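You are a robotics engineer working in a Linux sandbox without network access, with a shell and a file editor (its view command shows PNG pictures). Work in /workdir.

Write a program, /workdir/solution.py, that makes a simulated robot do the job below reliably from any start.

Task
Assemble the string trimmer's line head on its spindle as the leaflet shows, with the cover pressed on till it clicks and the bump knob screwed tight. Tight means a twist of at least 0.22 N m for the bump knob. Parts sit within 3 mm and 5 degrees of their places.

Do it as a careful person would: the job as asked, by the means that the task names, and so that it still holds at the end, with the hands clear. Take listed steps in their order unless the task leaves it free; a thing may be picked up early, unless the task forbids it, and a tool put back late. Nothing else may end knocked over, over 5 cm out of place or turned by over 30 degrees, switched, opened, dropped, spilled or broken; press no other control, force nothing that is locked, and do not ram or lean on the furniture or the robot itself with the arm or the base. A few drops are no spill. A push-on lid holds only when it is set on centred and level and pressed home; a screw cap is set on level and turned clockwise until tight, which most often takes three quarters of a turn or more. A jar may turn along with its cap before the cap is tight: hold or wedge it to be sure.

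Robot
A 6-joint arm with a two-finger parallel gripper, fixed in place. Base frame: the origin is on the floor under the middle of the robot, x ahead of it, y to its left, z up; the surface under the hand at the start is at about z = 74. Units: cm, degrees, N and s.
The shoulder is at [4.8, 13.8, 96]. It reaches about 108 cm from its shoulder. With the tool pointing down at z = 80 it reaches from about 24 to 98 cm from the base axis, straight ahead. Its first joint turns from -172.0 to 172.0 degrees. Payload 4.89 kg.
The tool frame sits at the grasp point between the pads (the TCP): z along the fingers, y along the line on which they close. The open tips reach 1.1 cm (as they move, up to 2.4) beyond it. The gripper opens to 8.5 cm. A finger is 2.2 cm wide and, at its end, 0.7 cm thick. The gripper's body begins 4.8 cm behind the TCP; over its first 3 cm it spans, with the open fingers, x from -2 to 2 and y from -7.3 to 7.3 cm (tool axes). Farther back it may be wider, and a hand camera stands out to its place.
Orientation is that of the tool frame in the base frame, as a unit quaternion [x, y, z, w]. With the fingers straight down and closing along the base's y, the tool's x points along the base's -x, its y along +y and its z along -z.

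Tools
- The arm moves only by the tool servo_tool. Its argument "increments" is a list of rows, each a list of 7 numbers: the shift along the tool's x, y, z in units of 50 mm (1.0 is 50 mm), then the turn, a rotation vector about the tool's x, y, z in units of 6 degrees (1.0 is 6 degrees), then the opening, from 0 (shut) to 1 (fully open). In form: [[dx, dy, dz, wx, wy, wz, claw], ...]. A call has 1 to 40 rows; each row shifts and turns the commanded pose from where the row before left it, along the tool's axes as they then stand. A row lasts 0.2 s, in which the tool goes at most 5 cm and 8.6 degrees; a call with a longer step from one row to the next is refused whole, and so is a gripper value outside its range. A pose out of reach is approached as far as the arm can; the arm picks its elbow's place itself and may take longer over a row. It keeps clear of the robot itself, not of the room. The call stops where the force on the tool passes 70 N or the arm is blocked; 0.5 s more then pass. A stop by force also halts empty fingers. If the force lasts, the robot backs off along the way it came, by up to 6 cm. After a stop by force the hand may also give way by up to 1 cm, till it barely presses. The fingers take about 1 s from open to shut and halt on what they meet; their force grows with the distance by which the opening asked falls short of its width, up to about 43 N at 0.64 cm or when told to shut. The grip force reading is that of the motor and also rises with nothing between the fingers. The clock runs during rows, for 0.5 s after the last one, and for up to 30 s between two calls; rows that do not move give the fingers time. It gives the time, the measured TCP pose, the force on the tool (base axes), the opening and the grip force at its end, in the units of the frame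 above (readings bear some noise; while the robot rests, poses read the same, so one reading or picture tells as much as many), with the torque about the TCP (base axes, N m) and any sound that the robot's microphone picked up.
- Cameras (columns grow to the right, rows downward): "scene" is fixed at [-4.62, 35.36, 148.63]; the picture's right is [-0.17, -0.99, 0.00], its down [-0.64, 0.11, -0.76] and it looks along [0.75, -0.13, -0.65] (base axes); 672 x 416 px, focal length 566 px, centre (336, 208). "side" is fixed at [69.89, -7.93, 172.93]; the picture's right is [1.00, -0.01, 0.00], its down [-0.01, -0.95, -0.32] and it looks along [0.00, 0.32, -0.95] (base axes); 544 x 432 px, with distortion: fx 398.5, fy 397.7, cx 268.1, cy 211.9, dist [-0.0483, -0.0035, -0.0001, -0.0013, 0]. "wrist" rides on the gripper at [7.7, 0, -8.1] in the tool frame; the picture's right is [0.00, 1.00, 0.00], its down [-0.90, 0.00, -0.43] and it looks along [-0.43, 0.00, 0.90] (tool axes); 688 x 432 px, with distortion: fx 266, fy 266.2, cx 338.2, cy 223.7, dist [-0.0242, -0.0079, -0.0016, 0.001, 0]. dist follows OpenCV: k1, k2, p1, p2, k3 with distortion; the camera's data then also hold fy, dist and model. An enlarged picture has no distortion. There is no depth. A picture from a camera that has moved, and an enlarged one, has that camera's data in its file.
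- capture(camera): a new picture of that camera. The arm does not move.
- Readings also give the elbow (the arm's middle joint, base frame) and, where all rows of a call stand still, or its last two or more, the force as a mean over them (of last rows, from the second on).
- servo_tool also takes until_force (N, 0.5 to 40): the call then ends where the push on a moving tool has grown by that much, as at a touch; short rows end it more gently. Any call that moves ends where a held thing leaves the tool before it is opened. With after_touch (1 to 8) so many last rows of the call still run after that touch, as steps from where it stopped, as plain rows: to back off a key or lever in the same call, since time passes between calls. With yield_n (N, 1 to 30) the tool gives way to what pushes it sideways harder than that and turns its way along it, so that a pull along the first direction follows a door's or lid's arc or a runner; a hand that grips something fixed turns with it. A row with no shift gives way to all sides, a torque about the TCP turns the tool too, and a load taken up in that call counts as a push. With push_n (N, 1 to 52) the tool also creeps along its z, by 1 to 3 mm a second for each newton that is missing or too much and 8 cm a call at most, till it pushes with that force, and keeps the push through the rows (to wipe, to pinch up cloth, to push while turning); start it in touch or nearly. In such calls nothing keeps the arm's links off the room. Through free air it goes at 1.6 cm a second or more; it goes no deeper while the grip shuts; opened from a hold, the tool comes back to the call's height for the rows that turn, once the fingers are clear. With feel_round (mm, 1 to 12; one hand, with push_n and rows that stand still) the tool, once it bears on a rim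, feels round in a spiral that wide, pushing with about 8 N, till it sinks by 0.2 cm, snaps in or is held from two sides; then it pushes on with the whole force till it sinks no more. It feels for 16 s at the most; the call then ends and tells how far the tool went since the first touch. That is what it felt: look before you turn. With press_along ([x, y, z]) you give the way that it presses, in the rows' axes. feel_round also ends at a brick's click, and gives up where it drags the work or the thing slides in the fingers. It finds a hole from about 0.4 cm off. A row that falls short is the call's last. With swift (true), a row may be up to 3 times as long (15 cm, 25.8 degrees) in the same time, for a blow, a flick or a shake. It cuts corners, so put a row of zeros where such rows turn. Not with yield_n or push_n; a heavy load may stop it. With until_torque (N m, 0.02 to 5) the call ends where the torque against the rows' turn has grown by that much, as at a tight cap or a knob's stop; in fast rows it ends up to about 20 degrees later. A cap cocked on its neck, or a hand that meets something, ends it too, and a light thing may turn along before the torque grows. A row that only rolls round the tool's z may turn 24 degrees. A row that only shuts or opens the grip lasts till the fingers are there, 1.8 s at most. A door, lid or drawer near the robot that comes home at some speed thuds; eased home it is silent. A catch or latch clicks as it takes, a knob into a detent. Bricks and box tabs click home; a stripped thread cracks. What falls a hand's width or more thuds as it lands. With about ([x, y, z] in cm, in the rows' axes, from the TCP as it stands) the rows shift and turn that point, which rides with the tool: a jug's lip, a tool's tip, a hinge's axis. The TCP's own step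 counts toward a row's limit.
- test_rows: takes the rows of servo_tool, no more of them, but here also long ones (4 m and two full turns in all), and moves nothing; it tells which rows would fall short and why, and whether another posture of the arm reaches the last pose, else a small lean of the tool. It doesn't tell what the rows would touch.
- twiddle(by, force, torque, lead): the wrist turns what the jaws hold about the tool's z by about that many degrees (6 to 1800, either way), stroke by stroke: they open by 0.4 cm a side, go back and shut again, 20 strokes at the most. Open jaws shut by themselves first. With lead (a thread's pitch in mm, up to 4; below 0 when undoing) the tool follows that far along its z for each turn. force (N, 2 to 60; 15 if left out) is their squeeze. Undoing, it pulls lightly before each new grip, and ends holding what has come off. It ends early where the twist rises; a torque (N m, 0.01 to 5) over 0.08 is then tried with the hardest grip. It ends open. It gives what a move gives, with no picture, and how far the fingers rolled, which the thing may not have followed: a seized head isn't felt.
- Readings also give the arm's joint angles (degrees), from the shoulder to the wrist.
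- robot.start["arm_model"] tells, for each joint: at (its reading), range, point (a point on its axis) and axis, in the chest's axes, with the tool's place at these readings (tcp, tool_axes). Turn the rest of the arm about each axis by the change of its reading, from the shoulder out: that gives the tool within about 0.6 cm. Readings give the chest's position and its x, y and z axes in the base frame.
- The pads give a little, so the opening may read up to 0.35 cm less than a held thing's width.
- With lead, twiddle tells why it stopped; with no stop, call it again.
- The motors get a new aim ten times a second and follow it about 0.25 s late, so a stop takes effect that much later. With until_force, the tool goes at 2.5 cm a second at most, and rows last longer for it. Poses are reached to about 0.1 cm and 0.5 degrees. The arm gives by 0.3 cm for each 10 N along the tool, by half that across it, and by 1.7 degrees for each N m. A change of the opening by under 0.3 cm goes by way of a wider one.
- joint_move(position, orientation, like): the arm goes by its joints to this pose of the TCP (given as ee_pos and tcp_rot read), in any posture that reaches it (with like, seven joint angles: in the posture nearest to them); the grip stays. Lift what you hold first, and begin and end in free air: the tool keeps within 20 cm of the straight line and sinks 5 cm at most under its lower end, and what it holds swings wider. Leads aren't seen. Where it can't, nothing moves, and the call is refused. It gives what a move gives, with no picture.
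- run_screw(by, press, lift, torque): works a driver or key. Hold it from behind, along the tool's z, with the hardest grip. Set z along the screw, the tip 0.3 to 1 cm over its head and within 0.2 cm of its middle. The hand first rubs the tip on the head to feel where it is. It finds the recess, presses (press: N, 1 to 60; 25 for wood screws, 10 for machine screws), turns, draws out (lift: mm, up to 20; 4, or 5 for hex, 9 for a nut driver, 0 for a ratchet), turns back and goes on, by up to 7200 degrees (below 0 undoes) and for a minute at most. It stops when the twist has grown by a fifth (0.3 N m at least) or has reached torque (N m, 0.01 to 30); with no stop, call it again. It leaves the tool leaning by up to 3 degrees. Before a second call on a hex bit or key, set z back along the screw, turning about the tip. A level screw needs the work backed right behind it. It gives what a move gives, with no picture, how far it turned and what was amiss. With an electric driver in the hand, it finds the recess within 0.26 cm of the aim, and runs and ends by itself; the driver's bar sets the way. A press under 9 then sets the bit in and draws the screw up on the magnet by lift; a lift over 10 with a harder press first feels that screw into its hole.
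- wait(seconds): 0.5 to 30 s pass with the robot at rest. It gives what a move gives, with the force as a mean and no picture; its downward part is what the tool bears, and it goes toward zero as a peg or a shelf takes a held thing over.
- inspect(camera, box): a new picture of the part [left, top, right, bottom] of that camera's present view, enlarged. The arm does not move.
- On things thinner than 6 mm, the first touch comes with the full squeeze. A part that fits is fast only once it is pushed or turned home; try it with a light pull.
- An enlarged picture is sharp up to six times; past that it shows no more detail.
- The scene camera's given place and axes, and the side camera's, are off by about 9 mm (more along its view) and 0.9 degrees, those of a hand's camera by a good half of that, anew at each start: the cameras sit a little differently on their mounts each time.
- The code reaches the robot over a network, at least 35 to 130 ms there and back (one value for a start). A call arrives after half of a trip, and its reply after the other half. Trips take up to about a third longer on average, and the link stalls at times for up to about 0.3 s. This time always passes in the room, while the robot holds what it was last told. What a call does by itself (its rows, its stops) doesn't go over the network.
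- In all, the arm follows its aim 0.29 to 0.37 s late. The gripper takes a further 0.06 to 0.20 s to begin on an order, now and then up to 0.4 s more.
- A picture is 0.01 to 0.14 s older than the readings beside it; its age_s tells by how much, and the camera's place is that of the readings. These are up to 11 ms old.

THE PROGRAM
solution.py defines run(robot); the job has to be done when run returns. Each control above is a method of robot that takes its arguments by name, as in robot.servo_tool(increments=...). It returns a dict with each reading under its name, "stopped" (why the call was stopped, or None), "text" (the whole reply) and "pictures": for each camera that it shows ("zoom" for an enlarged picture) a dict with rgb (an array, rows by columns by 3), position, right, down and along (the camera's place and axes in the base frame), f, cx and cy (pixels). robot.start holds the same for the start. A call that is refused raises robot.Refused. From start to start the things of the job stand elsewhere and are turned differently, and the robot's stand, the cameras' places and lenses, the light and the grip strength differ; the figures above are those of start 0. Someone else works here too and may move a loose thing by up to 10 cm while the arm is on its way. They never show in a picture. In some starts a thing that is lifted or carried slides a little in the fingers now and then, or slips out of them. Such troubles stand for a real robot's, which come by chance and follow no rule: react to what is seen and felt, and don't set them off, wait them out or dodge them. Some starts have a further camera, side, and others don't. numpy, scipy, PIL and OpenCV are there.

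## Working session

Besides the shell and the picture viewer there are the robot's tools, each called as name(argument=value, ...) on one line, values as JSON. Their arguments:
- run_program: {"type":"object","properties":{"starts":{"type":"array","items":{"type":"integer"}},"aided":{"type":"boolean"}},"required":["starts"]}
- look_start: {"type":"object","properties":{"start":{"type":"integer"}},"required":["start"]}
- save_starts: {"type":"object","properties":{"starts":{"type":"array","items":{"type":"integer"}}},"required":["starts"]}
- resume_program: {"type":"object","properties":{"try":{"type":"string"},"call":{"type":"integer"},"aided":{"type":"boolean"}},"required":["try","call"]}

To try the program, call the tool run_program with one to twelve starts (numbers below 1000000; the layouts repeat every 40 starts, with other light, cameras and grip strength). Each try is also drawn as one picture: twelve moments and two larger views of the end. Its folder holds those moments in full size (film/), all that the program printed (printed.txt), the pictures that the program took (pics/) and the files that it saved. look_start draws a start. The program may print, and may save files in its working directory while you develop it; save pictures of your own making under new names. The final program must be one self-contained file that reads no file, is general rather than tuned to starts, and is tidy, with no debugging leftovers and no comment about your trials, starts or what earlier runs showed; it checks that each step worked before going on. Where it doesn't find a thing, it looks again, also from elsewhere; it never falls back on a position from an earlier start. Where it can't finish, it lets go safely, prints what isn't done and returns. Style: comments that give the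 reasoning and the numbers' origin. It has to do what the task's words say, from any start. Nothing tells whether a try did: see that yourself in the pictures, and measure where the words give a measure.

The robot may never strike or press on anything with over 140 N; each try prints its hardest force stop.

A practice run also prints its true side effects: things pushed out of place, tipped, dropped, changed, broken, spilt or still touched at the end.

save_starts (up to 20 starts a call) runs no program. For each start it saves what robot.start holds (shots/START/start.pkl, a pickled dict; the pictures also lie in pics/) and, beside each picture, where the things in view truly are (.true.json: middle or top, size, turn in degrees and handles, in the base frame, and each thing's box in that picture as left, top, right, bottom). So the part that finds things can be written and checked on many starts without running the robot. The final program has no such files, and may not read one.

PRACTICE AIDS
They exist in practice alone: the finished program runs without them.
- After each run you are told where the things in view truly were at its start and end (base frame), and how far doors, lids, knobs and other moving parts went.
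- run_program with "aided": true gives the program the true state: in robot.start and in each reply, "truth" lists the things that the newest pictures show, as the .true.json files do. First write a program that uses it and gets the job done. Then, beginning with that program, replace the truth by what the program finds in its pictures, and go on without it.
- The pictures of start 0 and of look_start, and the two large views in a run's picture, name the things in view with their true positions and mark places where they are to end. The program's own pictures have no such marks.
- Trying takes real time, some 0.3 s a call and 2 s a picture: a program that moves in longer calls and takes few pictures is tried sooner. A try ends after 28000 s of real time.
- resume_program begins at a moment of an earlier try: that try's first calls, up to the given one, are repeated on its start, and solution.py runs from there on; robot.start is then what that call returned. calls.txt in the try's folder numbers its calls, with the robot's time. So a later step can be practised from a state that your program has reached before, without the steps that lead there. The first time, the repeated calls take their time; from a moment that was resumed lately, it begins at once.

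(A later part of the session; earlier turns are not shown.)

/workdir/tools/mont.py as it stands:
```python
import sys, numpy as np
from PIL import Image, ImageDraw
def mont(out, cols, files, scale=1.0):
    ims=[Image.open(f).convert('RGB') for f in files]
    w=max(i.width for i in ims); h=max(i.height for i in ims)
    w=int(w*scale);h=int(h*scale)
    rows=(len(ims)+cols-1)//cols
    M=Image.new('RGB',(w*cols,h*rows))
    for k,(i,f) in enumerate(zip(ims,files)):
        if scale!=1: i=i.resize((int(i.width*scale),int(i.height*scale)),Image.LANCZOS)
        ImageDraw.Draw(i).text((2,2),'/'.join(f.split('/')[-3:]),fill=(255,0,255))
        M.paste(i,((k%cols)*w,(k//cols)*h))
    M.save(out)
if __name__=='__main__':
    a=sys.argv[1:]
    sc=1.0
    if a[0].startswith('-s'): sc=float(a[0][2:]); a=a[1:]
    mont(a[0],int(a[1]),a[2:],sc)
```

View /workdir/tmp/a.png

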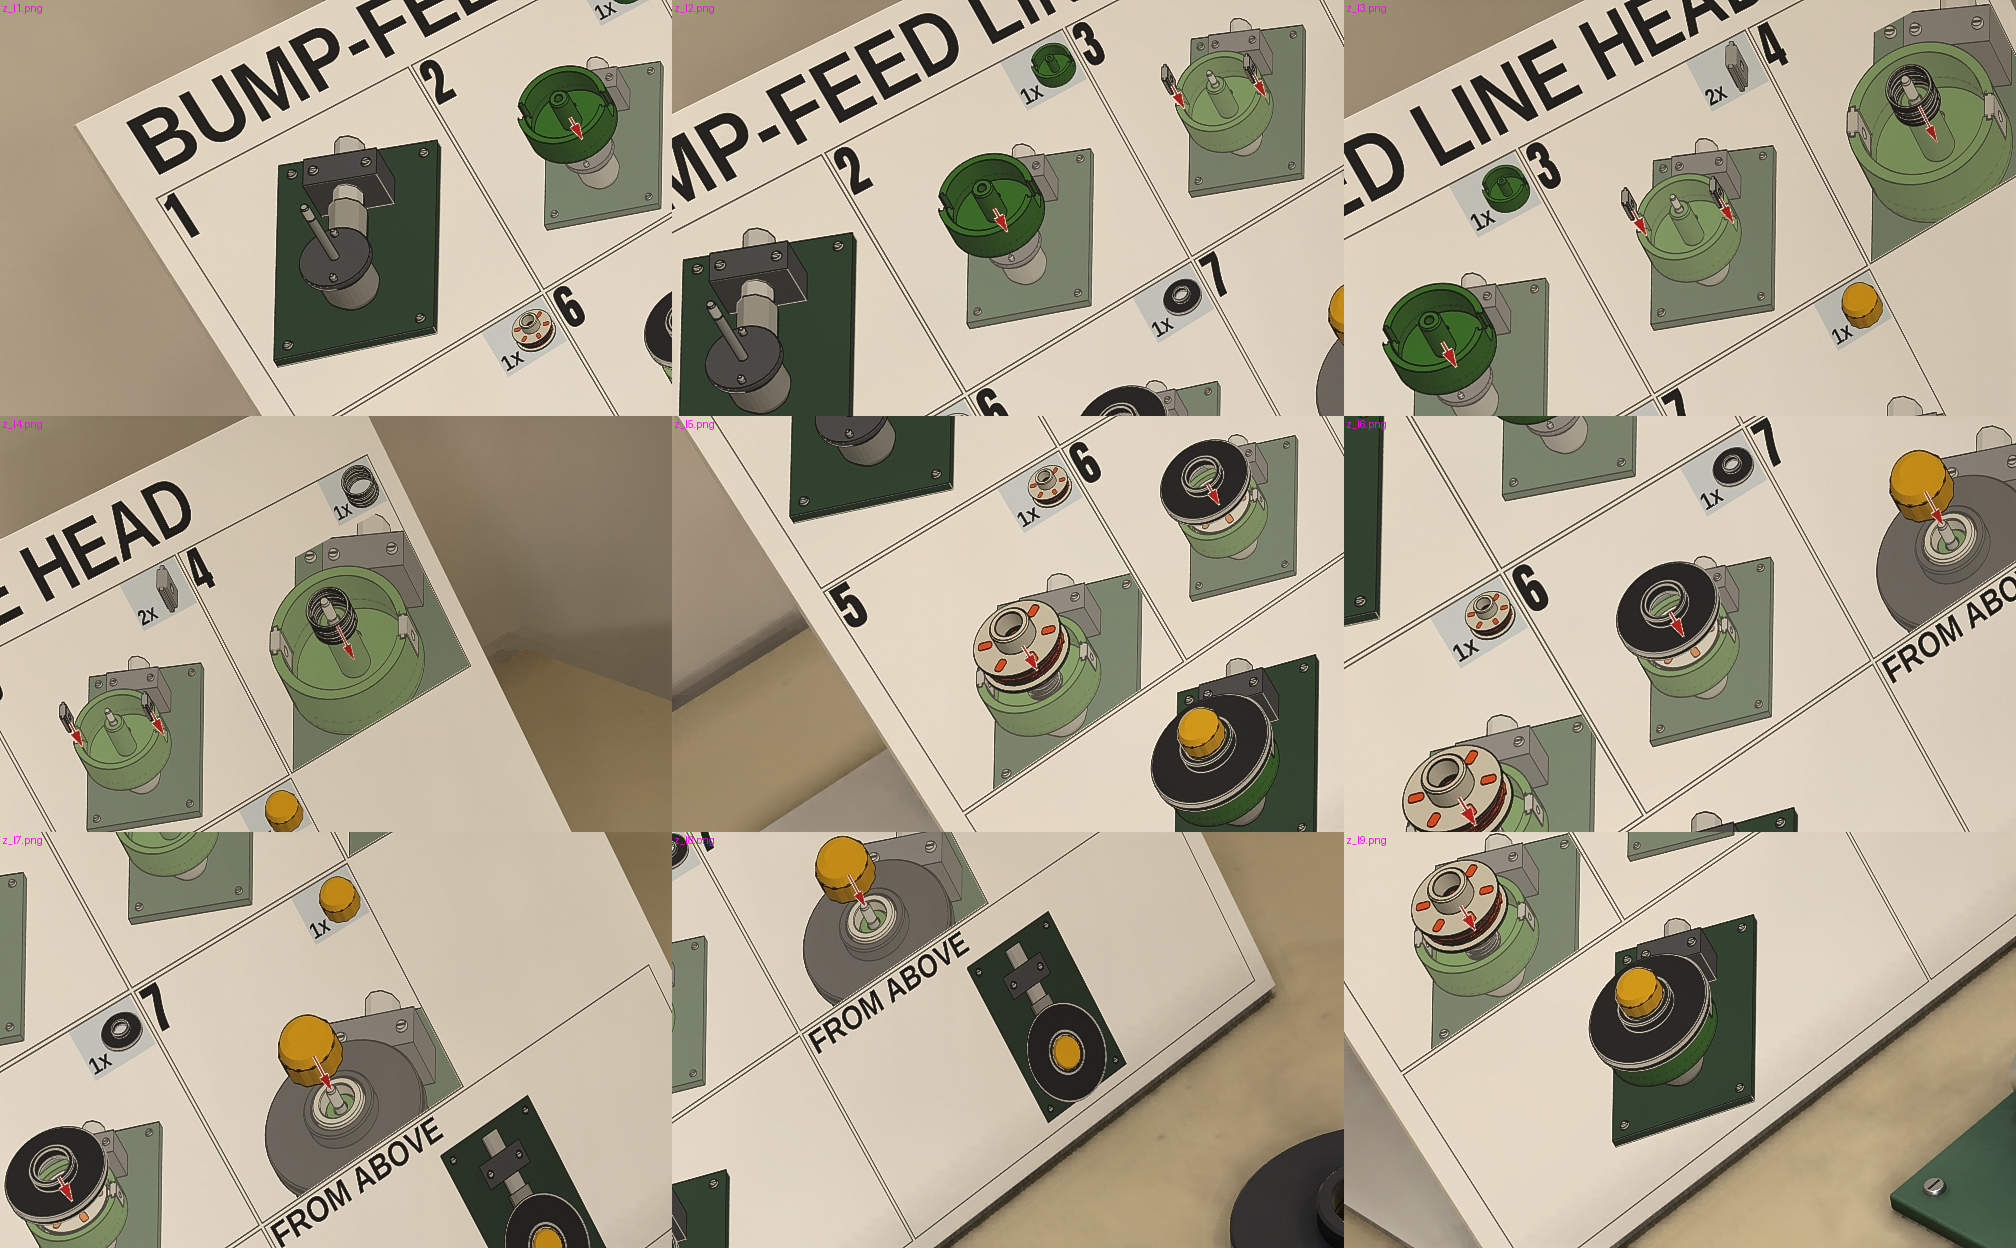

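View /workdir/tmp/b.png

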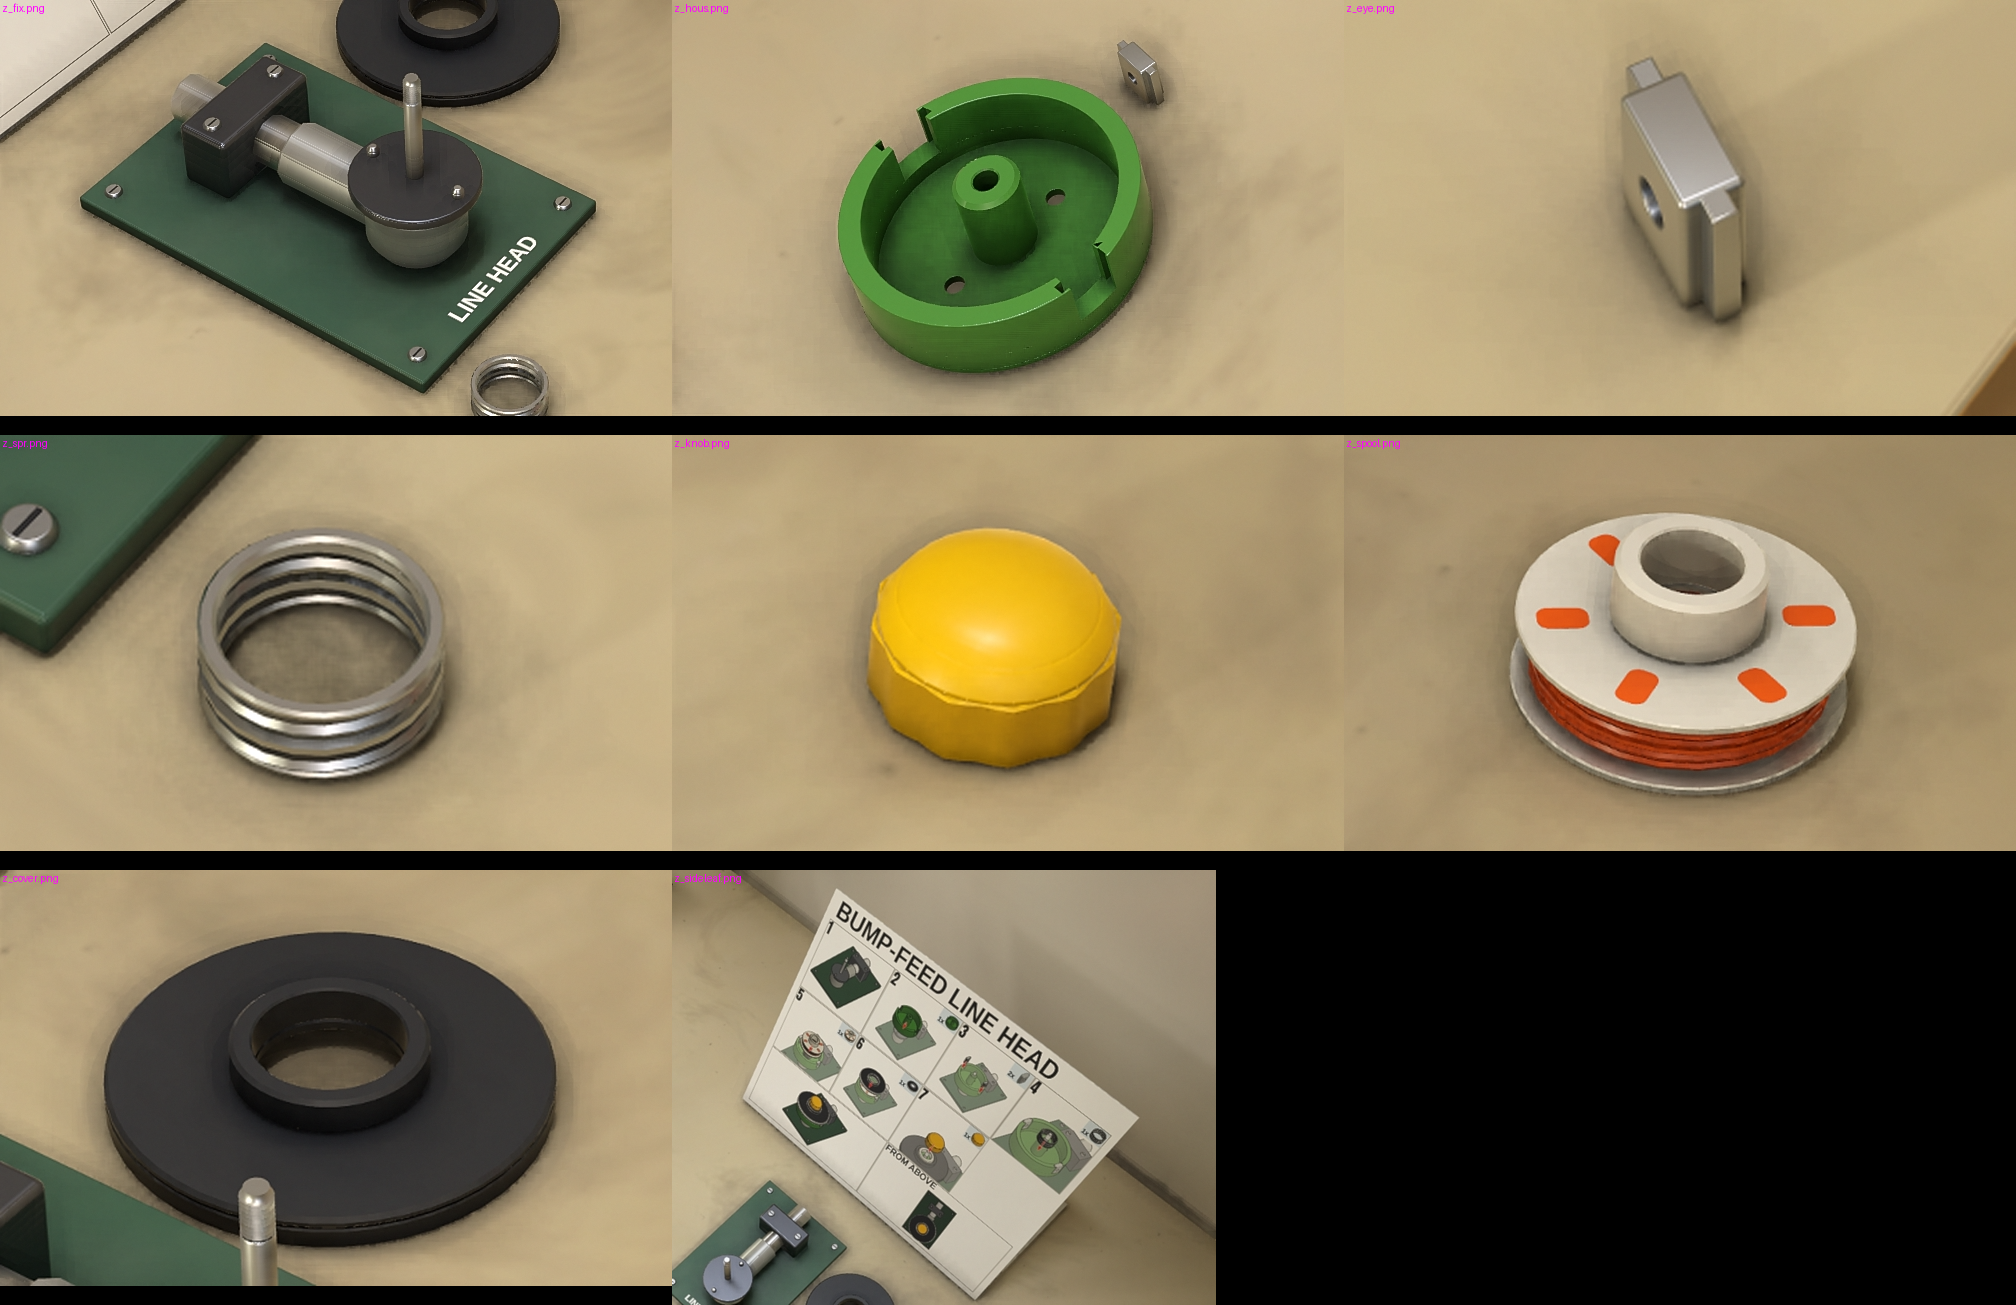

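```bash
cd /workdir && python3 tools/mont.py -s0.72 tmp/a.png 4 $(for i in $(seq 0 19); do echo shots/$i/pics/000_scene.png; done); python3 tools/mont.py -s0.72 tmp/b.png 4 $(for i in $(seq 0 19); do echo shots/$i/pics/000_wrist.png; done)
python3 - <<'EOF'
import pickle, json, glob
import numpy as np
for i in range(20):
    s=pickle.load(open(f'shots/{i}/start.pkl','rb'))
    print(i, s['ee_pos'], s['tcp_rot'], s['joint angles'], s['chest position'], {k:(v['rgb'].shape[:2], round(v['f'])) for k,v in s['pictures'].items()}, s['pictures']['wrist']['position']-np.array(s['ee_pos']), s['pictures']['wrist']['along'])
    th={}
    for f in glob.glob(f'shots/{i}/pics/*.true.json'):
        for t in json.load(open(f))['things']:
            th[(t['name'],tuple(t['centre']))]=t
    print('    ', '; '.join(f"{k[0].split()[-1]} {k[1]} {t['size']}" for k,t in sorted(th.items())))
print(s.keys(), s['pictures']['wrist'].keys())
EOF
```

```text
0 [50.47, 17.17, 111.04] [0.0, 1.0, 0.0, 0.0] [4.8, -4.5, 0.0, 99.0, 94.6, 90.0, 4.8] [0.01, 0.0, 96.0] {'scene': ((416, 672), 566), 'wrist': ((432, 688), 266), 'side': ((432, 544), 398)} [-7.69 -0.05  8.05] [ 0.4298 -0.0013 -0.9029]
     knob (67.5, 11.9, 75.1) [4.2, 4.2, 2.3]; spring (58.6, 25.0, 74.7) [3.5, 3.5, 1.4]; eyelet (43.3, 29.8, 75.0) [0.8, 2.2, 2.0]; eyelet (56.4, 48.3, 75.0) [0.8, 2.2, 2.0]; housing (49.9, 53.3, 76.1) [10.8, 10.8, 4.2]; cover (84.0, 23.7, 75.0) [11.7, 11.7, 2.0]; spool (80.5, 3.8, 76.0) [8.4, 8.4, 4.0]
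1 [63.23, -10.97, 109.85] [0.0, 1.0, 0.0, 0.0] [-24.1, 10.4, 0.0, 85.1, 95.5, 90.0, -24.2] [-0.01, -0.02, 96.01] {'scene': ((416, 672), 478), 'wrist': ((432, 688), 266), 'side': ((432, 544), 460)} [-7.63  0.08  8.02] [ 4.294e-01  6.000e-04 -9.031e-01]
     knob (75.3, 4.9, 75.1) [4.2, 4.2, 2.3]; spring (85.1, 35.6, 74.7) [3.5, 3.5, 1.4]; eyelet (36.1, 43.3, 75.0) [0.8, 2.2, 2.0]; eyelet (51.9, 26.8, 75.0) [0.8, 2.2, 2.0]; housing (54.8, 46.6, 76.1) [10.8, 10.8, 4.2]; cover (105.6, 11.2, 75.0) [11.7, 11.7, 2.0]; spool (86.8, 18.9, 76.0) [8.4, 8.4, 4.0]
2 [20.31, 44.85, 105.17] [0.0, 1.0, 0.0, 0.0] [55.7, -4.1, 0.0, 107.4, 103.3, 90.0, 55.7] [-0.01, 0.01, 96.0] {'scene': ((416, 672), 497), 'wrist': ((432, 688), 266), 'side': ((432, 544), 512)} [-7.73  0.03  8.08] [ 4.296e-01  2.000e-04 -9.030e-01]
     knob (72.0, 3.7, 75.1) [4.2, 4.2, 2.3]; spring (47.5, 36.2, 74.7) [3.5, 3.5, 1.4]; screw (36.6, 69.4, 76.3) [2.2, 2.2, 3.4]; screw (41.2, 64.9, 76.3) [2.2, 2.2, 3.4]; eyelet (34.5, 43.0, 75.0) [0.8, 2.2, 2.0]; eyelet (48.3, 30.1, 75.0) [0.8, 2.2, 2.0]; housing (62.8, 40.8, 76.1) [10.8, 10.8, 4.2]; shell (15.4, 79.2, 76.3) [21.3, 12.3, 2.2]; block (38.9, 67.2, 75.3) [12.0, 4.4, 2.6]; cover (99.2, 25.4, 75.0) [11.7, 11.7, 2.0]; switch (24.1, 58.5, 74.9) [2.0, 2.2, 1.8]; guide (28.7, 51.9, 74.9) [2.4, 1.2, 1.8]; damper (29.0, 63.6, 74.9) [1.8, 1.8, 1.9]; damper (33.9, 58.7, 74.9) [1.8, 1.8, 1.9]; spool (51.9, 21.5, 76.0) [8.4, 8.4, 4.0]
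3 [22.07, 48.28, 106.49] [0.0, 1.0, 0.0, 0.0] [56.3, 0.9, 0.0, 100.6, 101.5, 90.0, 56.4] [0.0, 0.01, 96.0] {'scene': ((416, 672), 467), 'wrist': ((432, 688), 266), 'side': ((432, 544), 430)} [-7.76  0.06  8.04] [ 0.4298  0.0012 -0.9029]
     knob (46.0, 51.8, 75.1) [4.2, 4.2, 2.3]; spring (17.9, 50.6, 74.7) [3.5, 3.5, 1.4]; eyelet (1.0, 53.7, 75.0) [0.8, 2.2, 2.0]; eyelet (39.2, 54.8, 75.0) [0.8, 2.2, 2.0]; housing (21.3, 63.6, 76.1) [10.8, 10.8, 4.2]; cover (50.5, 66.0, 75.0) [11.7, 11.7, 2.0]; spool (68.2, 65.6, 76.0) [8.4, 8.4, 4.0]
4 [39.2, 28.19, 108.29] [0.0, 1.0, 0.0, 0.0] [22.4, -10.0, 0.0, 107.9, 97.9, 90.0, 22.5] [0.01, 0.02, 96.01] {'scene': ((416, 672), 477), 'wrist': ((432, 688), 266), 'side': ((432, 544), 433)} [-7.69 -0.1   8.04] [ 4.299e-01 -1.000e-04 -9.029e-01]
     knob (32.3, 59.2, 75.1) [4.2, 4.2, 2.3]; spring (21.0, 75.7, 74.7) [3.5, 3.5, 1.4]; eyelet (1.0, 52.1, 75.0) [0.8, 2.2, 2.0]; eyelet (25.4, 80.8, 75.0) [0.8, 2.2, 2.0]; housing (4.6, 69.7, 76.1) [10.8, 10.8, 4.2]; cover (63.4, 78.3, 75.0) [11.7, 11.7, 2.0]; spool (73.8, 61.8, 76.0) [8.4, 8.4, 4.0]
5 [50.47, -12.97, 104.4] [0.0, 1.0, 0.0, 0.0] [-33.1, -4.9, 0.0, 109.3, 104.4, 90.0, -33.1] [0.0, -0.0, 96.01] {'scene': ((416, 672), 441), 'wrist': ((432, 688), 266), 'side': ((432, 544), 469)} [-7.61  0.07  8.08] [ 0.4299  0.0022 -0.9029]
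     knob (76.7, 26.5, 75.1) [4.2, 4.2, 2.3]; spring (54.0, 55.6, 74.7) [3.5, 3.5, 1.4]; eyelet (50.1, 43.0, 75.0) [0.8, 2.2, 2.0]; eyelet (52.0, 38.6, 75.0) [0.8, 2.2, 2.0]; housing (38.4, 52.0, 76.1) [10.8, 10.8, 4.2]; cover (92.8, 16.4, 75.0) [11.7, 11.7, 2.0]; spool (79.6, -4.0, 76.0) [8.4, 8.4, 4.0]
6 [52.95, 28.1, 110.75] [0.0, 1.0, 0.0, 0.001] [16.7, 5.4, 0.0, 89.5, 95.0, 90.0, 16.7] [0.02, -0.0, 96.01] {'scene': ((416, 672), 572), 'wrist': ((432, 688), 266), 'side': ((432, 544), 453)} [-7.61 -0.03  8.08] [ 4.322e-01  7.000e-04 -9.018e-01]
     knob (48.3, 72.3, 75.1) [4.2, 4.2, 2.3]; spring (18.4, 70.7, 74.7) [3.5, 3.5, 1.4]; eyelet (8.4, 59.7, 75.0) [0.8, 2.2, 2.0]; eyelet (20.1, 48.9, 75.0) [0.8, 2.2, 2.0]; housing (-1.0, 72.1, 76.1) [10.8, 10.8, 4.2]; cover (43.9, 52.4, 75.0) [11.7, 11.7, 2.0]; spool (61.3, 55.1, 76.0) [8.4, 8.4, 4.0]
7 [56.07, -3.48, 109.55] [0.0, 1.0, 0.0, 0.0] [-19.5, -0.8, 0.0, 97.7, 97.0, 90.0, -19.5] [-0.01, -0.0, 96.01] {'scene': ((416, 672), 411), 'wrist': ((432, 688), 266), 'side': ((432, 544), 556)} [-7.76  0.04  8.09] [ 4.310e-01 -4.000e-04 -9.024e-01]
     knob (76.2, 8.0, 75.1) [4.2, 4.2, 2.3]; spring (76.5, 41.7, 74.7) [3.5, 3.5, 1.4]; eyelet (46.5, 51.7, 75.0) [0.8, 2.2, 2.0]; eyelet (50.5, 39.6, 75.0) [0.8, 2.2, 2.0]; housing (59.0, 27.8, 76.1) [10.8, 10.8, 4.2]; cover (86.5, 15.0, 75.0) [11.7, 11.7, 2.0]; spool (87.7, -2.5, 76.0) [8.4, 8.4, 4.0]
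8 [54.62, -6.8, 102.71] [0.0, 1.0, 0.0, 0.0] [-23.8, -0.3, 0.0, 107.5, 107.2, 90.0, -23.8] [0.01, 0.0, 96.0] {'scene': ((416, 672), 522), 'wrist': ((432, 688), 266), 'side': ((432, 544), 506)} [-7.7   0.04  8.07] [ 4.310e-01  5.000e-04 -9.024e-01]
     knob (88.0, 29.8, 75.1) [4.2, 4.2, 2.3]; spring (77.0, 20.7, 74.7) [3.5, 3.5, 1.4]; eyelet (43.4, 47.0, 75.0) [0.8, 2.2, 2.0]; eyelet (46.7, 50.6, 75.0) [0.8, 2.2, 2.0]; housing (59.3, 43.3, 76.1) [10.8, 10.8, 4.2]; cover (60.4, 19.7, 75.0) [11.7, 11.7, 2.0]; spool (83.0, 12.9, 76.0) [8.4, 8.4, 4.0]
9 [32.03, 42.45, 105.88] [-0.001, 1.0, 0.0, 0.0] [42.9, -0.4, 0.0, 102.8, 102.4, 90.0, 42.8] [0.01, -0.0, 96.01] {'scene': ((416, 672), 423), 'wrist': ((432, 688), 266), 'side': ((432, 544), 438)} [-7.77  0.02  8.04] [ 0.4292  0.0013 -0.9032]
     knob (74.8, 45.7, 75.1) [4.2, 4.2, 2.3]; spring (24.4, 50.5, 74.7) [3.5, 3.5, 1.4]; screw (37.6, 75.5, 76.3) [2.2, 2.2, 3.4]; eyelet (30.5, 44.8, 75.0) [0.8, 2.2, 2.0]; eyelet (47.7, 54.4, 75.0) [0.8, 2.2, 2.0]; housing (57.7, 51.9, 76.1) [10.8, 10.8, 4.2]; cover (67.7, 18.6, 75.0) [11.7, 11.7, 2.0]; switch (20.6, 69.1, 74.9) [2.0, 2.2, 1.8]; guide (25.2, 62.6, 74.9) [2.4, 1.2, 1.8]; damper (25.4, 74.3, 74.9) [1.8, 1.8, 1.9]; damper (30.4, 69.3, 74.9) [1.8, 1.8, 1.9]; spool (86.4, 9.9, 76.0) [8.4, 8.4, 4.0]
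10 [-14.47, 62.22, 102.71] [0.0, 1.0, 0.0, 0.0] [96.4, 21.9, 0.0, 80.6, 102.5, 90.0, 96.4] [-0.0, -0.0, 96.02] {'scene': ((416, 672), 483), 'wrist': ((432, 688), 266), 'side': ((432, 544), 440)} [-7.75  0.    8.06] [ 4.304e-01 -6.000e-04 -9.026e-01]
     knob (18.1, 63.5, 75.1) [4.2, 4.2, 2.3]; spring (10.1, 59.1, 74.7) [3.5, 3.5, 1.4]; screw (-23.2, 75.0, 76.3) [2.2, 2.2, 3.4]; screw (-16.8, 75.0, 76.3) [2.2, 2.2, 3.4]; eyelet (1.5, 59.3, 75.0) [0.8, 2.2, 2.0]; eyelet (31.1, 80.8, 75.0) [0.8, 2.2, 2.0]; housing (4.8, 72.9, 76.1) [10.8, 10.8, 4.2]; shell (-45.1, 66.9, 76.3) [21.3, 12.3, 2.2]; block (-20.0, 75.0, 75.3) [12.0, 4.4, 2.6]; cover (54.8, 75.2, 75.0) [11.7, 11.7, 2.0]; switch (-24.3, 58.4, 74.9) [2.0, 2.2, 1.8]; guide (-16.4, 57.1, 74.9) [2.4, 1.2, 1.8]; damper (-24.5, 65.5, 74.9) [1.8, 1.8, 1.9]; damper (-17.5, 65.5, 74.9) [1.8, 1.8, 1.9]; spool (50.7, 51.7, 76.0) [8.4, 8.4, 4.0]
11 [13.12, 42.59, 108.02] [0.0, 1.0, 0.0, 0.0] [62.4, -10.5, 0.0, 108.7, 98.2, 90.0, 62.4] [0.0, -0.01, 96.0] {'scene': ((416, 672), 543), 'wrist': ((432, 688), 266), 'side': ((432, 544), 454)} [-7.69  0.06  8.07] [ 4.298e-01  3.000e-04 -9.029e-01]
     knob (41.7, 44.5, 75.1) [4.2, 4.2, 2.3]; spring (-6.9, 53.4, 74.7) [3.5, 3.5, 1.4]; eyelet (-11.0, 46.3, 75.0) [0.8, 2.2, 2.0]; eyelet (21.8, 51.4, 75.0) [0.8, 2.2, 2.0]; housing (11.4, 66.0, 76.1) [10.8, 10.8, 4.2]; cover (60.1, 69.1, 75.0) [11.7, 11.7, 2.0]; spool (53.6, 49.6, 76.0) [8.4, 8.4, 4.0]
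12 [16.94, 53.48, 109.69] [0.0, 1.0, 0.0, 0.0] [64.2, 5.4, 0.0, 91.1, 96.5, 90.0, 64.2] [-0.0, -0.01, 96.0] {'scene': ((416, 672), 480), 'wrist': ((432, 688), 266), 'side': ((432, 544), 328)} [-7.57  0.03  8.02] [ 4.290e-01 -4.000e-04 -9.033e-01]
     knob (79.4, 24.0, 75.1) [4.2, 4.2, 2.3]; spring (63.1, 49.2, 74.7) [3.5, 3.5, 1.4]; eyelet (52.6, 48.7, 75.0) [0.8, 2.2, 2.0]; eyelet (69.7, 49.8, 75.0) [0.8, 2.2, 2.0]; housing (46.5, 59.7, 76.1) [10.8, 10.8, 4.2]; cover (89.1, 36.5, 75.0) [11.7, 11.7, 2.0]; switch (31.2, 72.6, 74.9) [2.0, 2.2, 1.8]; guide (35.8, 66.1, 74.9) [2.4, 1.2, 1.8]; spool (101.5, 20.5, 76.0) [8.4, 8.4, 4.0]
13 [22.94, 45.9, 106.45] [0.0, 1.0, 0.0, 0.0] [53.9, -1.8, 0.0, 103.3, 101.5, 90.0, 53.8] [-0.0, 0.0, 96.02] {'scene': ((416, 672), 467), 'wrist': ((432, 688), 266), 'side': ((432, 544), 508)} [-7.75  0.03  8.07] [ 4.297e-01  1.000e-04 -9.030e-01]
     knob (49.4, 36.7, 75.1) [4.2, 4.2, 2.3]; spring (57.0, 26.9, 74.7) [3.5, 3.5, 1.4]; eyelet (40.8, 53.7, 75.0) [0.8, 2.2, 2.0]; eyelet (52.7, 57.3, 75.0) [0.8, 2.2, 2.0]; housing (65.2, 49.5, 76.1) [10.8, 10.8, 4.2]; cover (84.8, 28.1, 75.0) [11.7, 11.7, 2.0]; switch (27.7, 69.1, 74.9) [2.0, 2.2, 1.8]; guide (32.3, 62.5, 74.9) [2.4, 1.2, 1.8]; damper (32.5, 74.2, 74.9) [1.8, 1.8, 1.9]; damper (37.5, 69.3, 74.9) [1.8, 1.8, 1.9]; spool (93.6, 14.6, 76.0) [8.4, 8.4, 4.0]
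14 [55.13, 16.35, 109.55] [0.0, 1.0, 0.0, 0.0] [3.4, 1.5, 0.0, 95.5, 96.9, 90.0, 3.4] [-0.02, -0.01, 96.0] {'scene': ((416, 672), 516), 'wrist': ((432, 688), 266), 'side': ((432, 544), 498)} [-7.68 -0.09  8.04] [ 4.294e-01  9.000e-04 -9.031e-01]
     knob (83.3, -38.0, 75.1) [4.2, 4.2, 2.3]; spring (49.3, -1.9, 74.7) [3.5, 3.5, 1.4]; screw (70.0, 36.8, 76.3) [2.2, 2.2, 3.4]; screw (70.0, 43.2, 76.3) [2.2, 2.2, 3.4]; eyelet (51.7, -14.7, 75.0) [0.8, 2.2, 2.0]; eyelet (65.0, 14.1, 75.0) [0.8, 2.2, 2.0]; housing (60.3, 4.5, 76.1) [10.8, 10.8, 4.2]; block (70.0, 40.0, 75.3) [12.0, 4.4, 2.6]; cover (64.0, -25.4, 75.0) [11.7, 11.7, 2.0]; switch (53.4, 44.2, 74.9) [2.0, 2.2, 1.8]; guide (52.1, 36.4, 74.9) [2.4, 1.2, 1.8]; damper (60.5, 37.5, 74.9) [1.8, 1.8, 1.9]; damper (60.5, 44.5, 74.9) [1.8, 1.8, 1.9]; spool (58.1, -43.3, 76.0) [8.4, 8.4, 4.0]
15 [5.88, 60.04, 111.34] [0.0, 1.0, 0.0, 0.0] [77.2, 12.8, 0.0, 80.1, 92.8, 90.0, 77.2] [0.02, 0.01, 96.01] {'scene': ((416, 672), 414), 'wrist': ((432, 688), 266), 'side': ((432, 544), 490)} [-7.74  0.05  8.04] [ 4.309e-01 -7.000e-04 -9.024e-01]
     knob (44.1, 75.8, 75.1) [4.2, 4.2, 2.3]; spring (31.1, 55.7, 74.7) [3.5, 3.5, 1.4]; screw (-18.2, 75.0, 76.3) [2.2, 2.2, 3.4]; screw (-11.8, 75.0, 76.3) [2.2, 2.2, 3.4]; eyelet (5.7, 83.8, 75.0) [0.8, 2.2, 2.0]; eyelet (24.3, 61.5, 75.0) [0.8, 2.2, 2.0]; housing (12.1, 68.9, 76.1) [10.8, 10.8, 4.2]; block (-15.0, 75.0, 75.3) [12.0, 4.4, 2.6]; cover (60.8, 71.1, 75.0) [11.7, 11.7, 2.0]; switch (-19.3, 58.4, 74.9) [2.0, 2.2, 1.8]; guide (-11.4, 57.1, 74.9) [2.4, 1.2, 1.8]; damper (-19.5, 65.5, 74.9) [1.8, 1.8, 1.9]; damper (-12.5, 65.5, 74.9) [1.8, 1.8, 1.9]; spool (73.2, 53.9, 76.0) [8.4, 8.4, 4.0]
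16 [28.75, 32.62, 102.7] [0.0, 1.0, 0.0, 0.0] [35.4, -14.1, 0.0, 119.4, 105.2, 90.0, 35.4] [0.01, 0.02, 96.0] {'scene': ((416, 672), 432), 'wrist': ((432, 688), 266), 'side': ((432, 544), 556)} [-7.78 -0.04  8.06] [ 0.4307  0.001  -0.9025]
     knob (69.5, 21.8, 75.1) [4.2, 4.2, 2.3]; spring (86.6, 25.6, 74.7) [3.5, 3.5, 1.4]; eyelet (43.7, 37.0, 75.0) [0.8, 2.2, 2.0]; eyelet (48.1, 55.7, 75.0) [0.8, 2.2, 2.0]; housing (58.3, 36.7, 76.1) [10.8, 10.8, 4.2]; cover (100.8, 19.3, 75.0) [11.7, 11.7, 2.0]; switch (31.2, 65.5, 74.9) [2.0, 2.2, 1.8]; guide (35.8, 59.0, 74.9) [2.4, 1.2, 1.8]; damper (41.0, 65.8, 74.9) [1.8, 1.8, 1.9]; spool (91.6, 5.4, 76.0) [8.4, 8.4, 4.0]
17 [23.45, 40.9, 106.55] [0.0, 1.0, 0.0, 0.0] [49.4, -8.3, 0.0, 109.0, 100.7, 90.0, 49.4] [-0.01, 0.01, 95.98] {'scene': ((416, 672), 359), 'wrist': ((432, 688), 266), 'side': ((432, 544), 408)} [-7.64 -0.07  8.03] [ 4.304e-01 -2.000e-04 -9.026e-01]
     knob (92.8, -1.6, 75.1) [4.2, 4.2, 2.3]; spring (69.8, 54.8, 74.7) [3.5, 3.5, 1.4]; eyelet (31.9, 52.0, 75.0) [0.8, 2.2, 2.0]; eyelet (53.4, 52.5, 75.0) [0.8, 2.2, 2.0]; housing (62.7, 46.4, 76.1) [10.8, 10.8, 4.2]; cover (87.9, 30.7, 75.0) [11.7, 11.7, 2.0]; switch (27.7, 69.1, 74.9) [2.0, 2.2, 1.8]; guide (32.3, 62.5, 74.9) [2.4, 1.2, 1.8]; damper (37.5, 69.3, 74.9) [1.8, 1.8, 1.9]; spool (80.2, 17.4, 76.0) [8.4, 8.4, 4.0]
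18 [54.06, 14.8, 105.0] [0.0, 1.0, 0.001, 0.0] [1.6, 0.5, 0.0, 103.2, 103.7, 89.9, 1.6] [-0.01, -0.02, 96.01] {'scene': ((416, 672), 543), 'wrist': ((432, 688), 266), 'side': ((432, 544), 507)} [-7.7   0.04  8.08] [ 0.429   0.0018 -0.9033]
     knob (60.8, 76.1, 75.1) [4.2, 4.2, 2.3]; spring (39.7, 58.8, 74.7) [3.5, 3.5, 1.4]; eyelet (-0.1, 71.4, 75.0) [0.8, 2.2, 2.0]; eyelet (34.7, 53.7, 75.0) [0.8, 2.2, 2.0]; housing (9.5, 71.4, 76.1) [10.8, 10.8, 4.2]; cover (47.1, 75.8, 75.0) [11.7, 11.7, 2.0]; spool (69.2, 66.1, 76.0) [8.4, 8.4, 4.0]
19 [37.5, 21.8, 112.6] [0.0, 1.0, 0.0, 0.001] [14.2, -18.3, 0.0, 107.7, 89.5, 90.0, 14.3] [-0.02, -0.0, 96.0] {'scene': ((416, 672), 556), 'wrist': ((432, 688), 266), 'side': ((432, 544), 500)} [-7.79  0.09  7.97] [ 4.303e-01  9.000e-04 -9.027e-01]
     knob (28.5, 57.5, 75.1) [4.2, 4.2, 2.3]; spring (32.9, 64.4, 74.7) [3.5, 3.5, 1.4]; eyelet (-2.8, 65.7, 75.0) [0.8, 2.2, 2.0]; eyelet (2.6, 59.4, 75.0) [0.8, 2.2, 2.0]; housing (0.7, 77.0, 76.1) [10.8, 10.8, 4.2]; cover (50.3, 85.7, 75.0) [11.7, 11.7, 2.0]; spool (45.3, 60.7, 76.0) [8.4, 8.4, 4.0]
dict_keys(['stopped', 'text', 'time', 'ee_pos', 'tcp_rot', 'wrist_force', 'ft_torque', 'gripper_width', 'gripper_force', 'joint angles', 'elbow', 'chest position', 'chest axes', 'pictures', 'arm_model']) dict_keys(['position', 'right', 'down', 'along', 'f', 'cx', 'cy', 'fy', 'dist', 'model', 'age_s', 'rgb'])
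```

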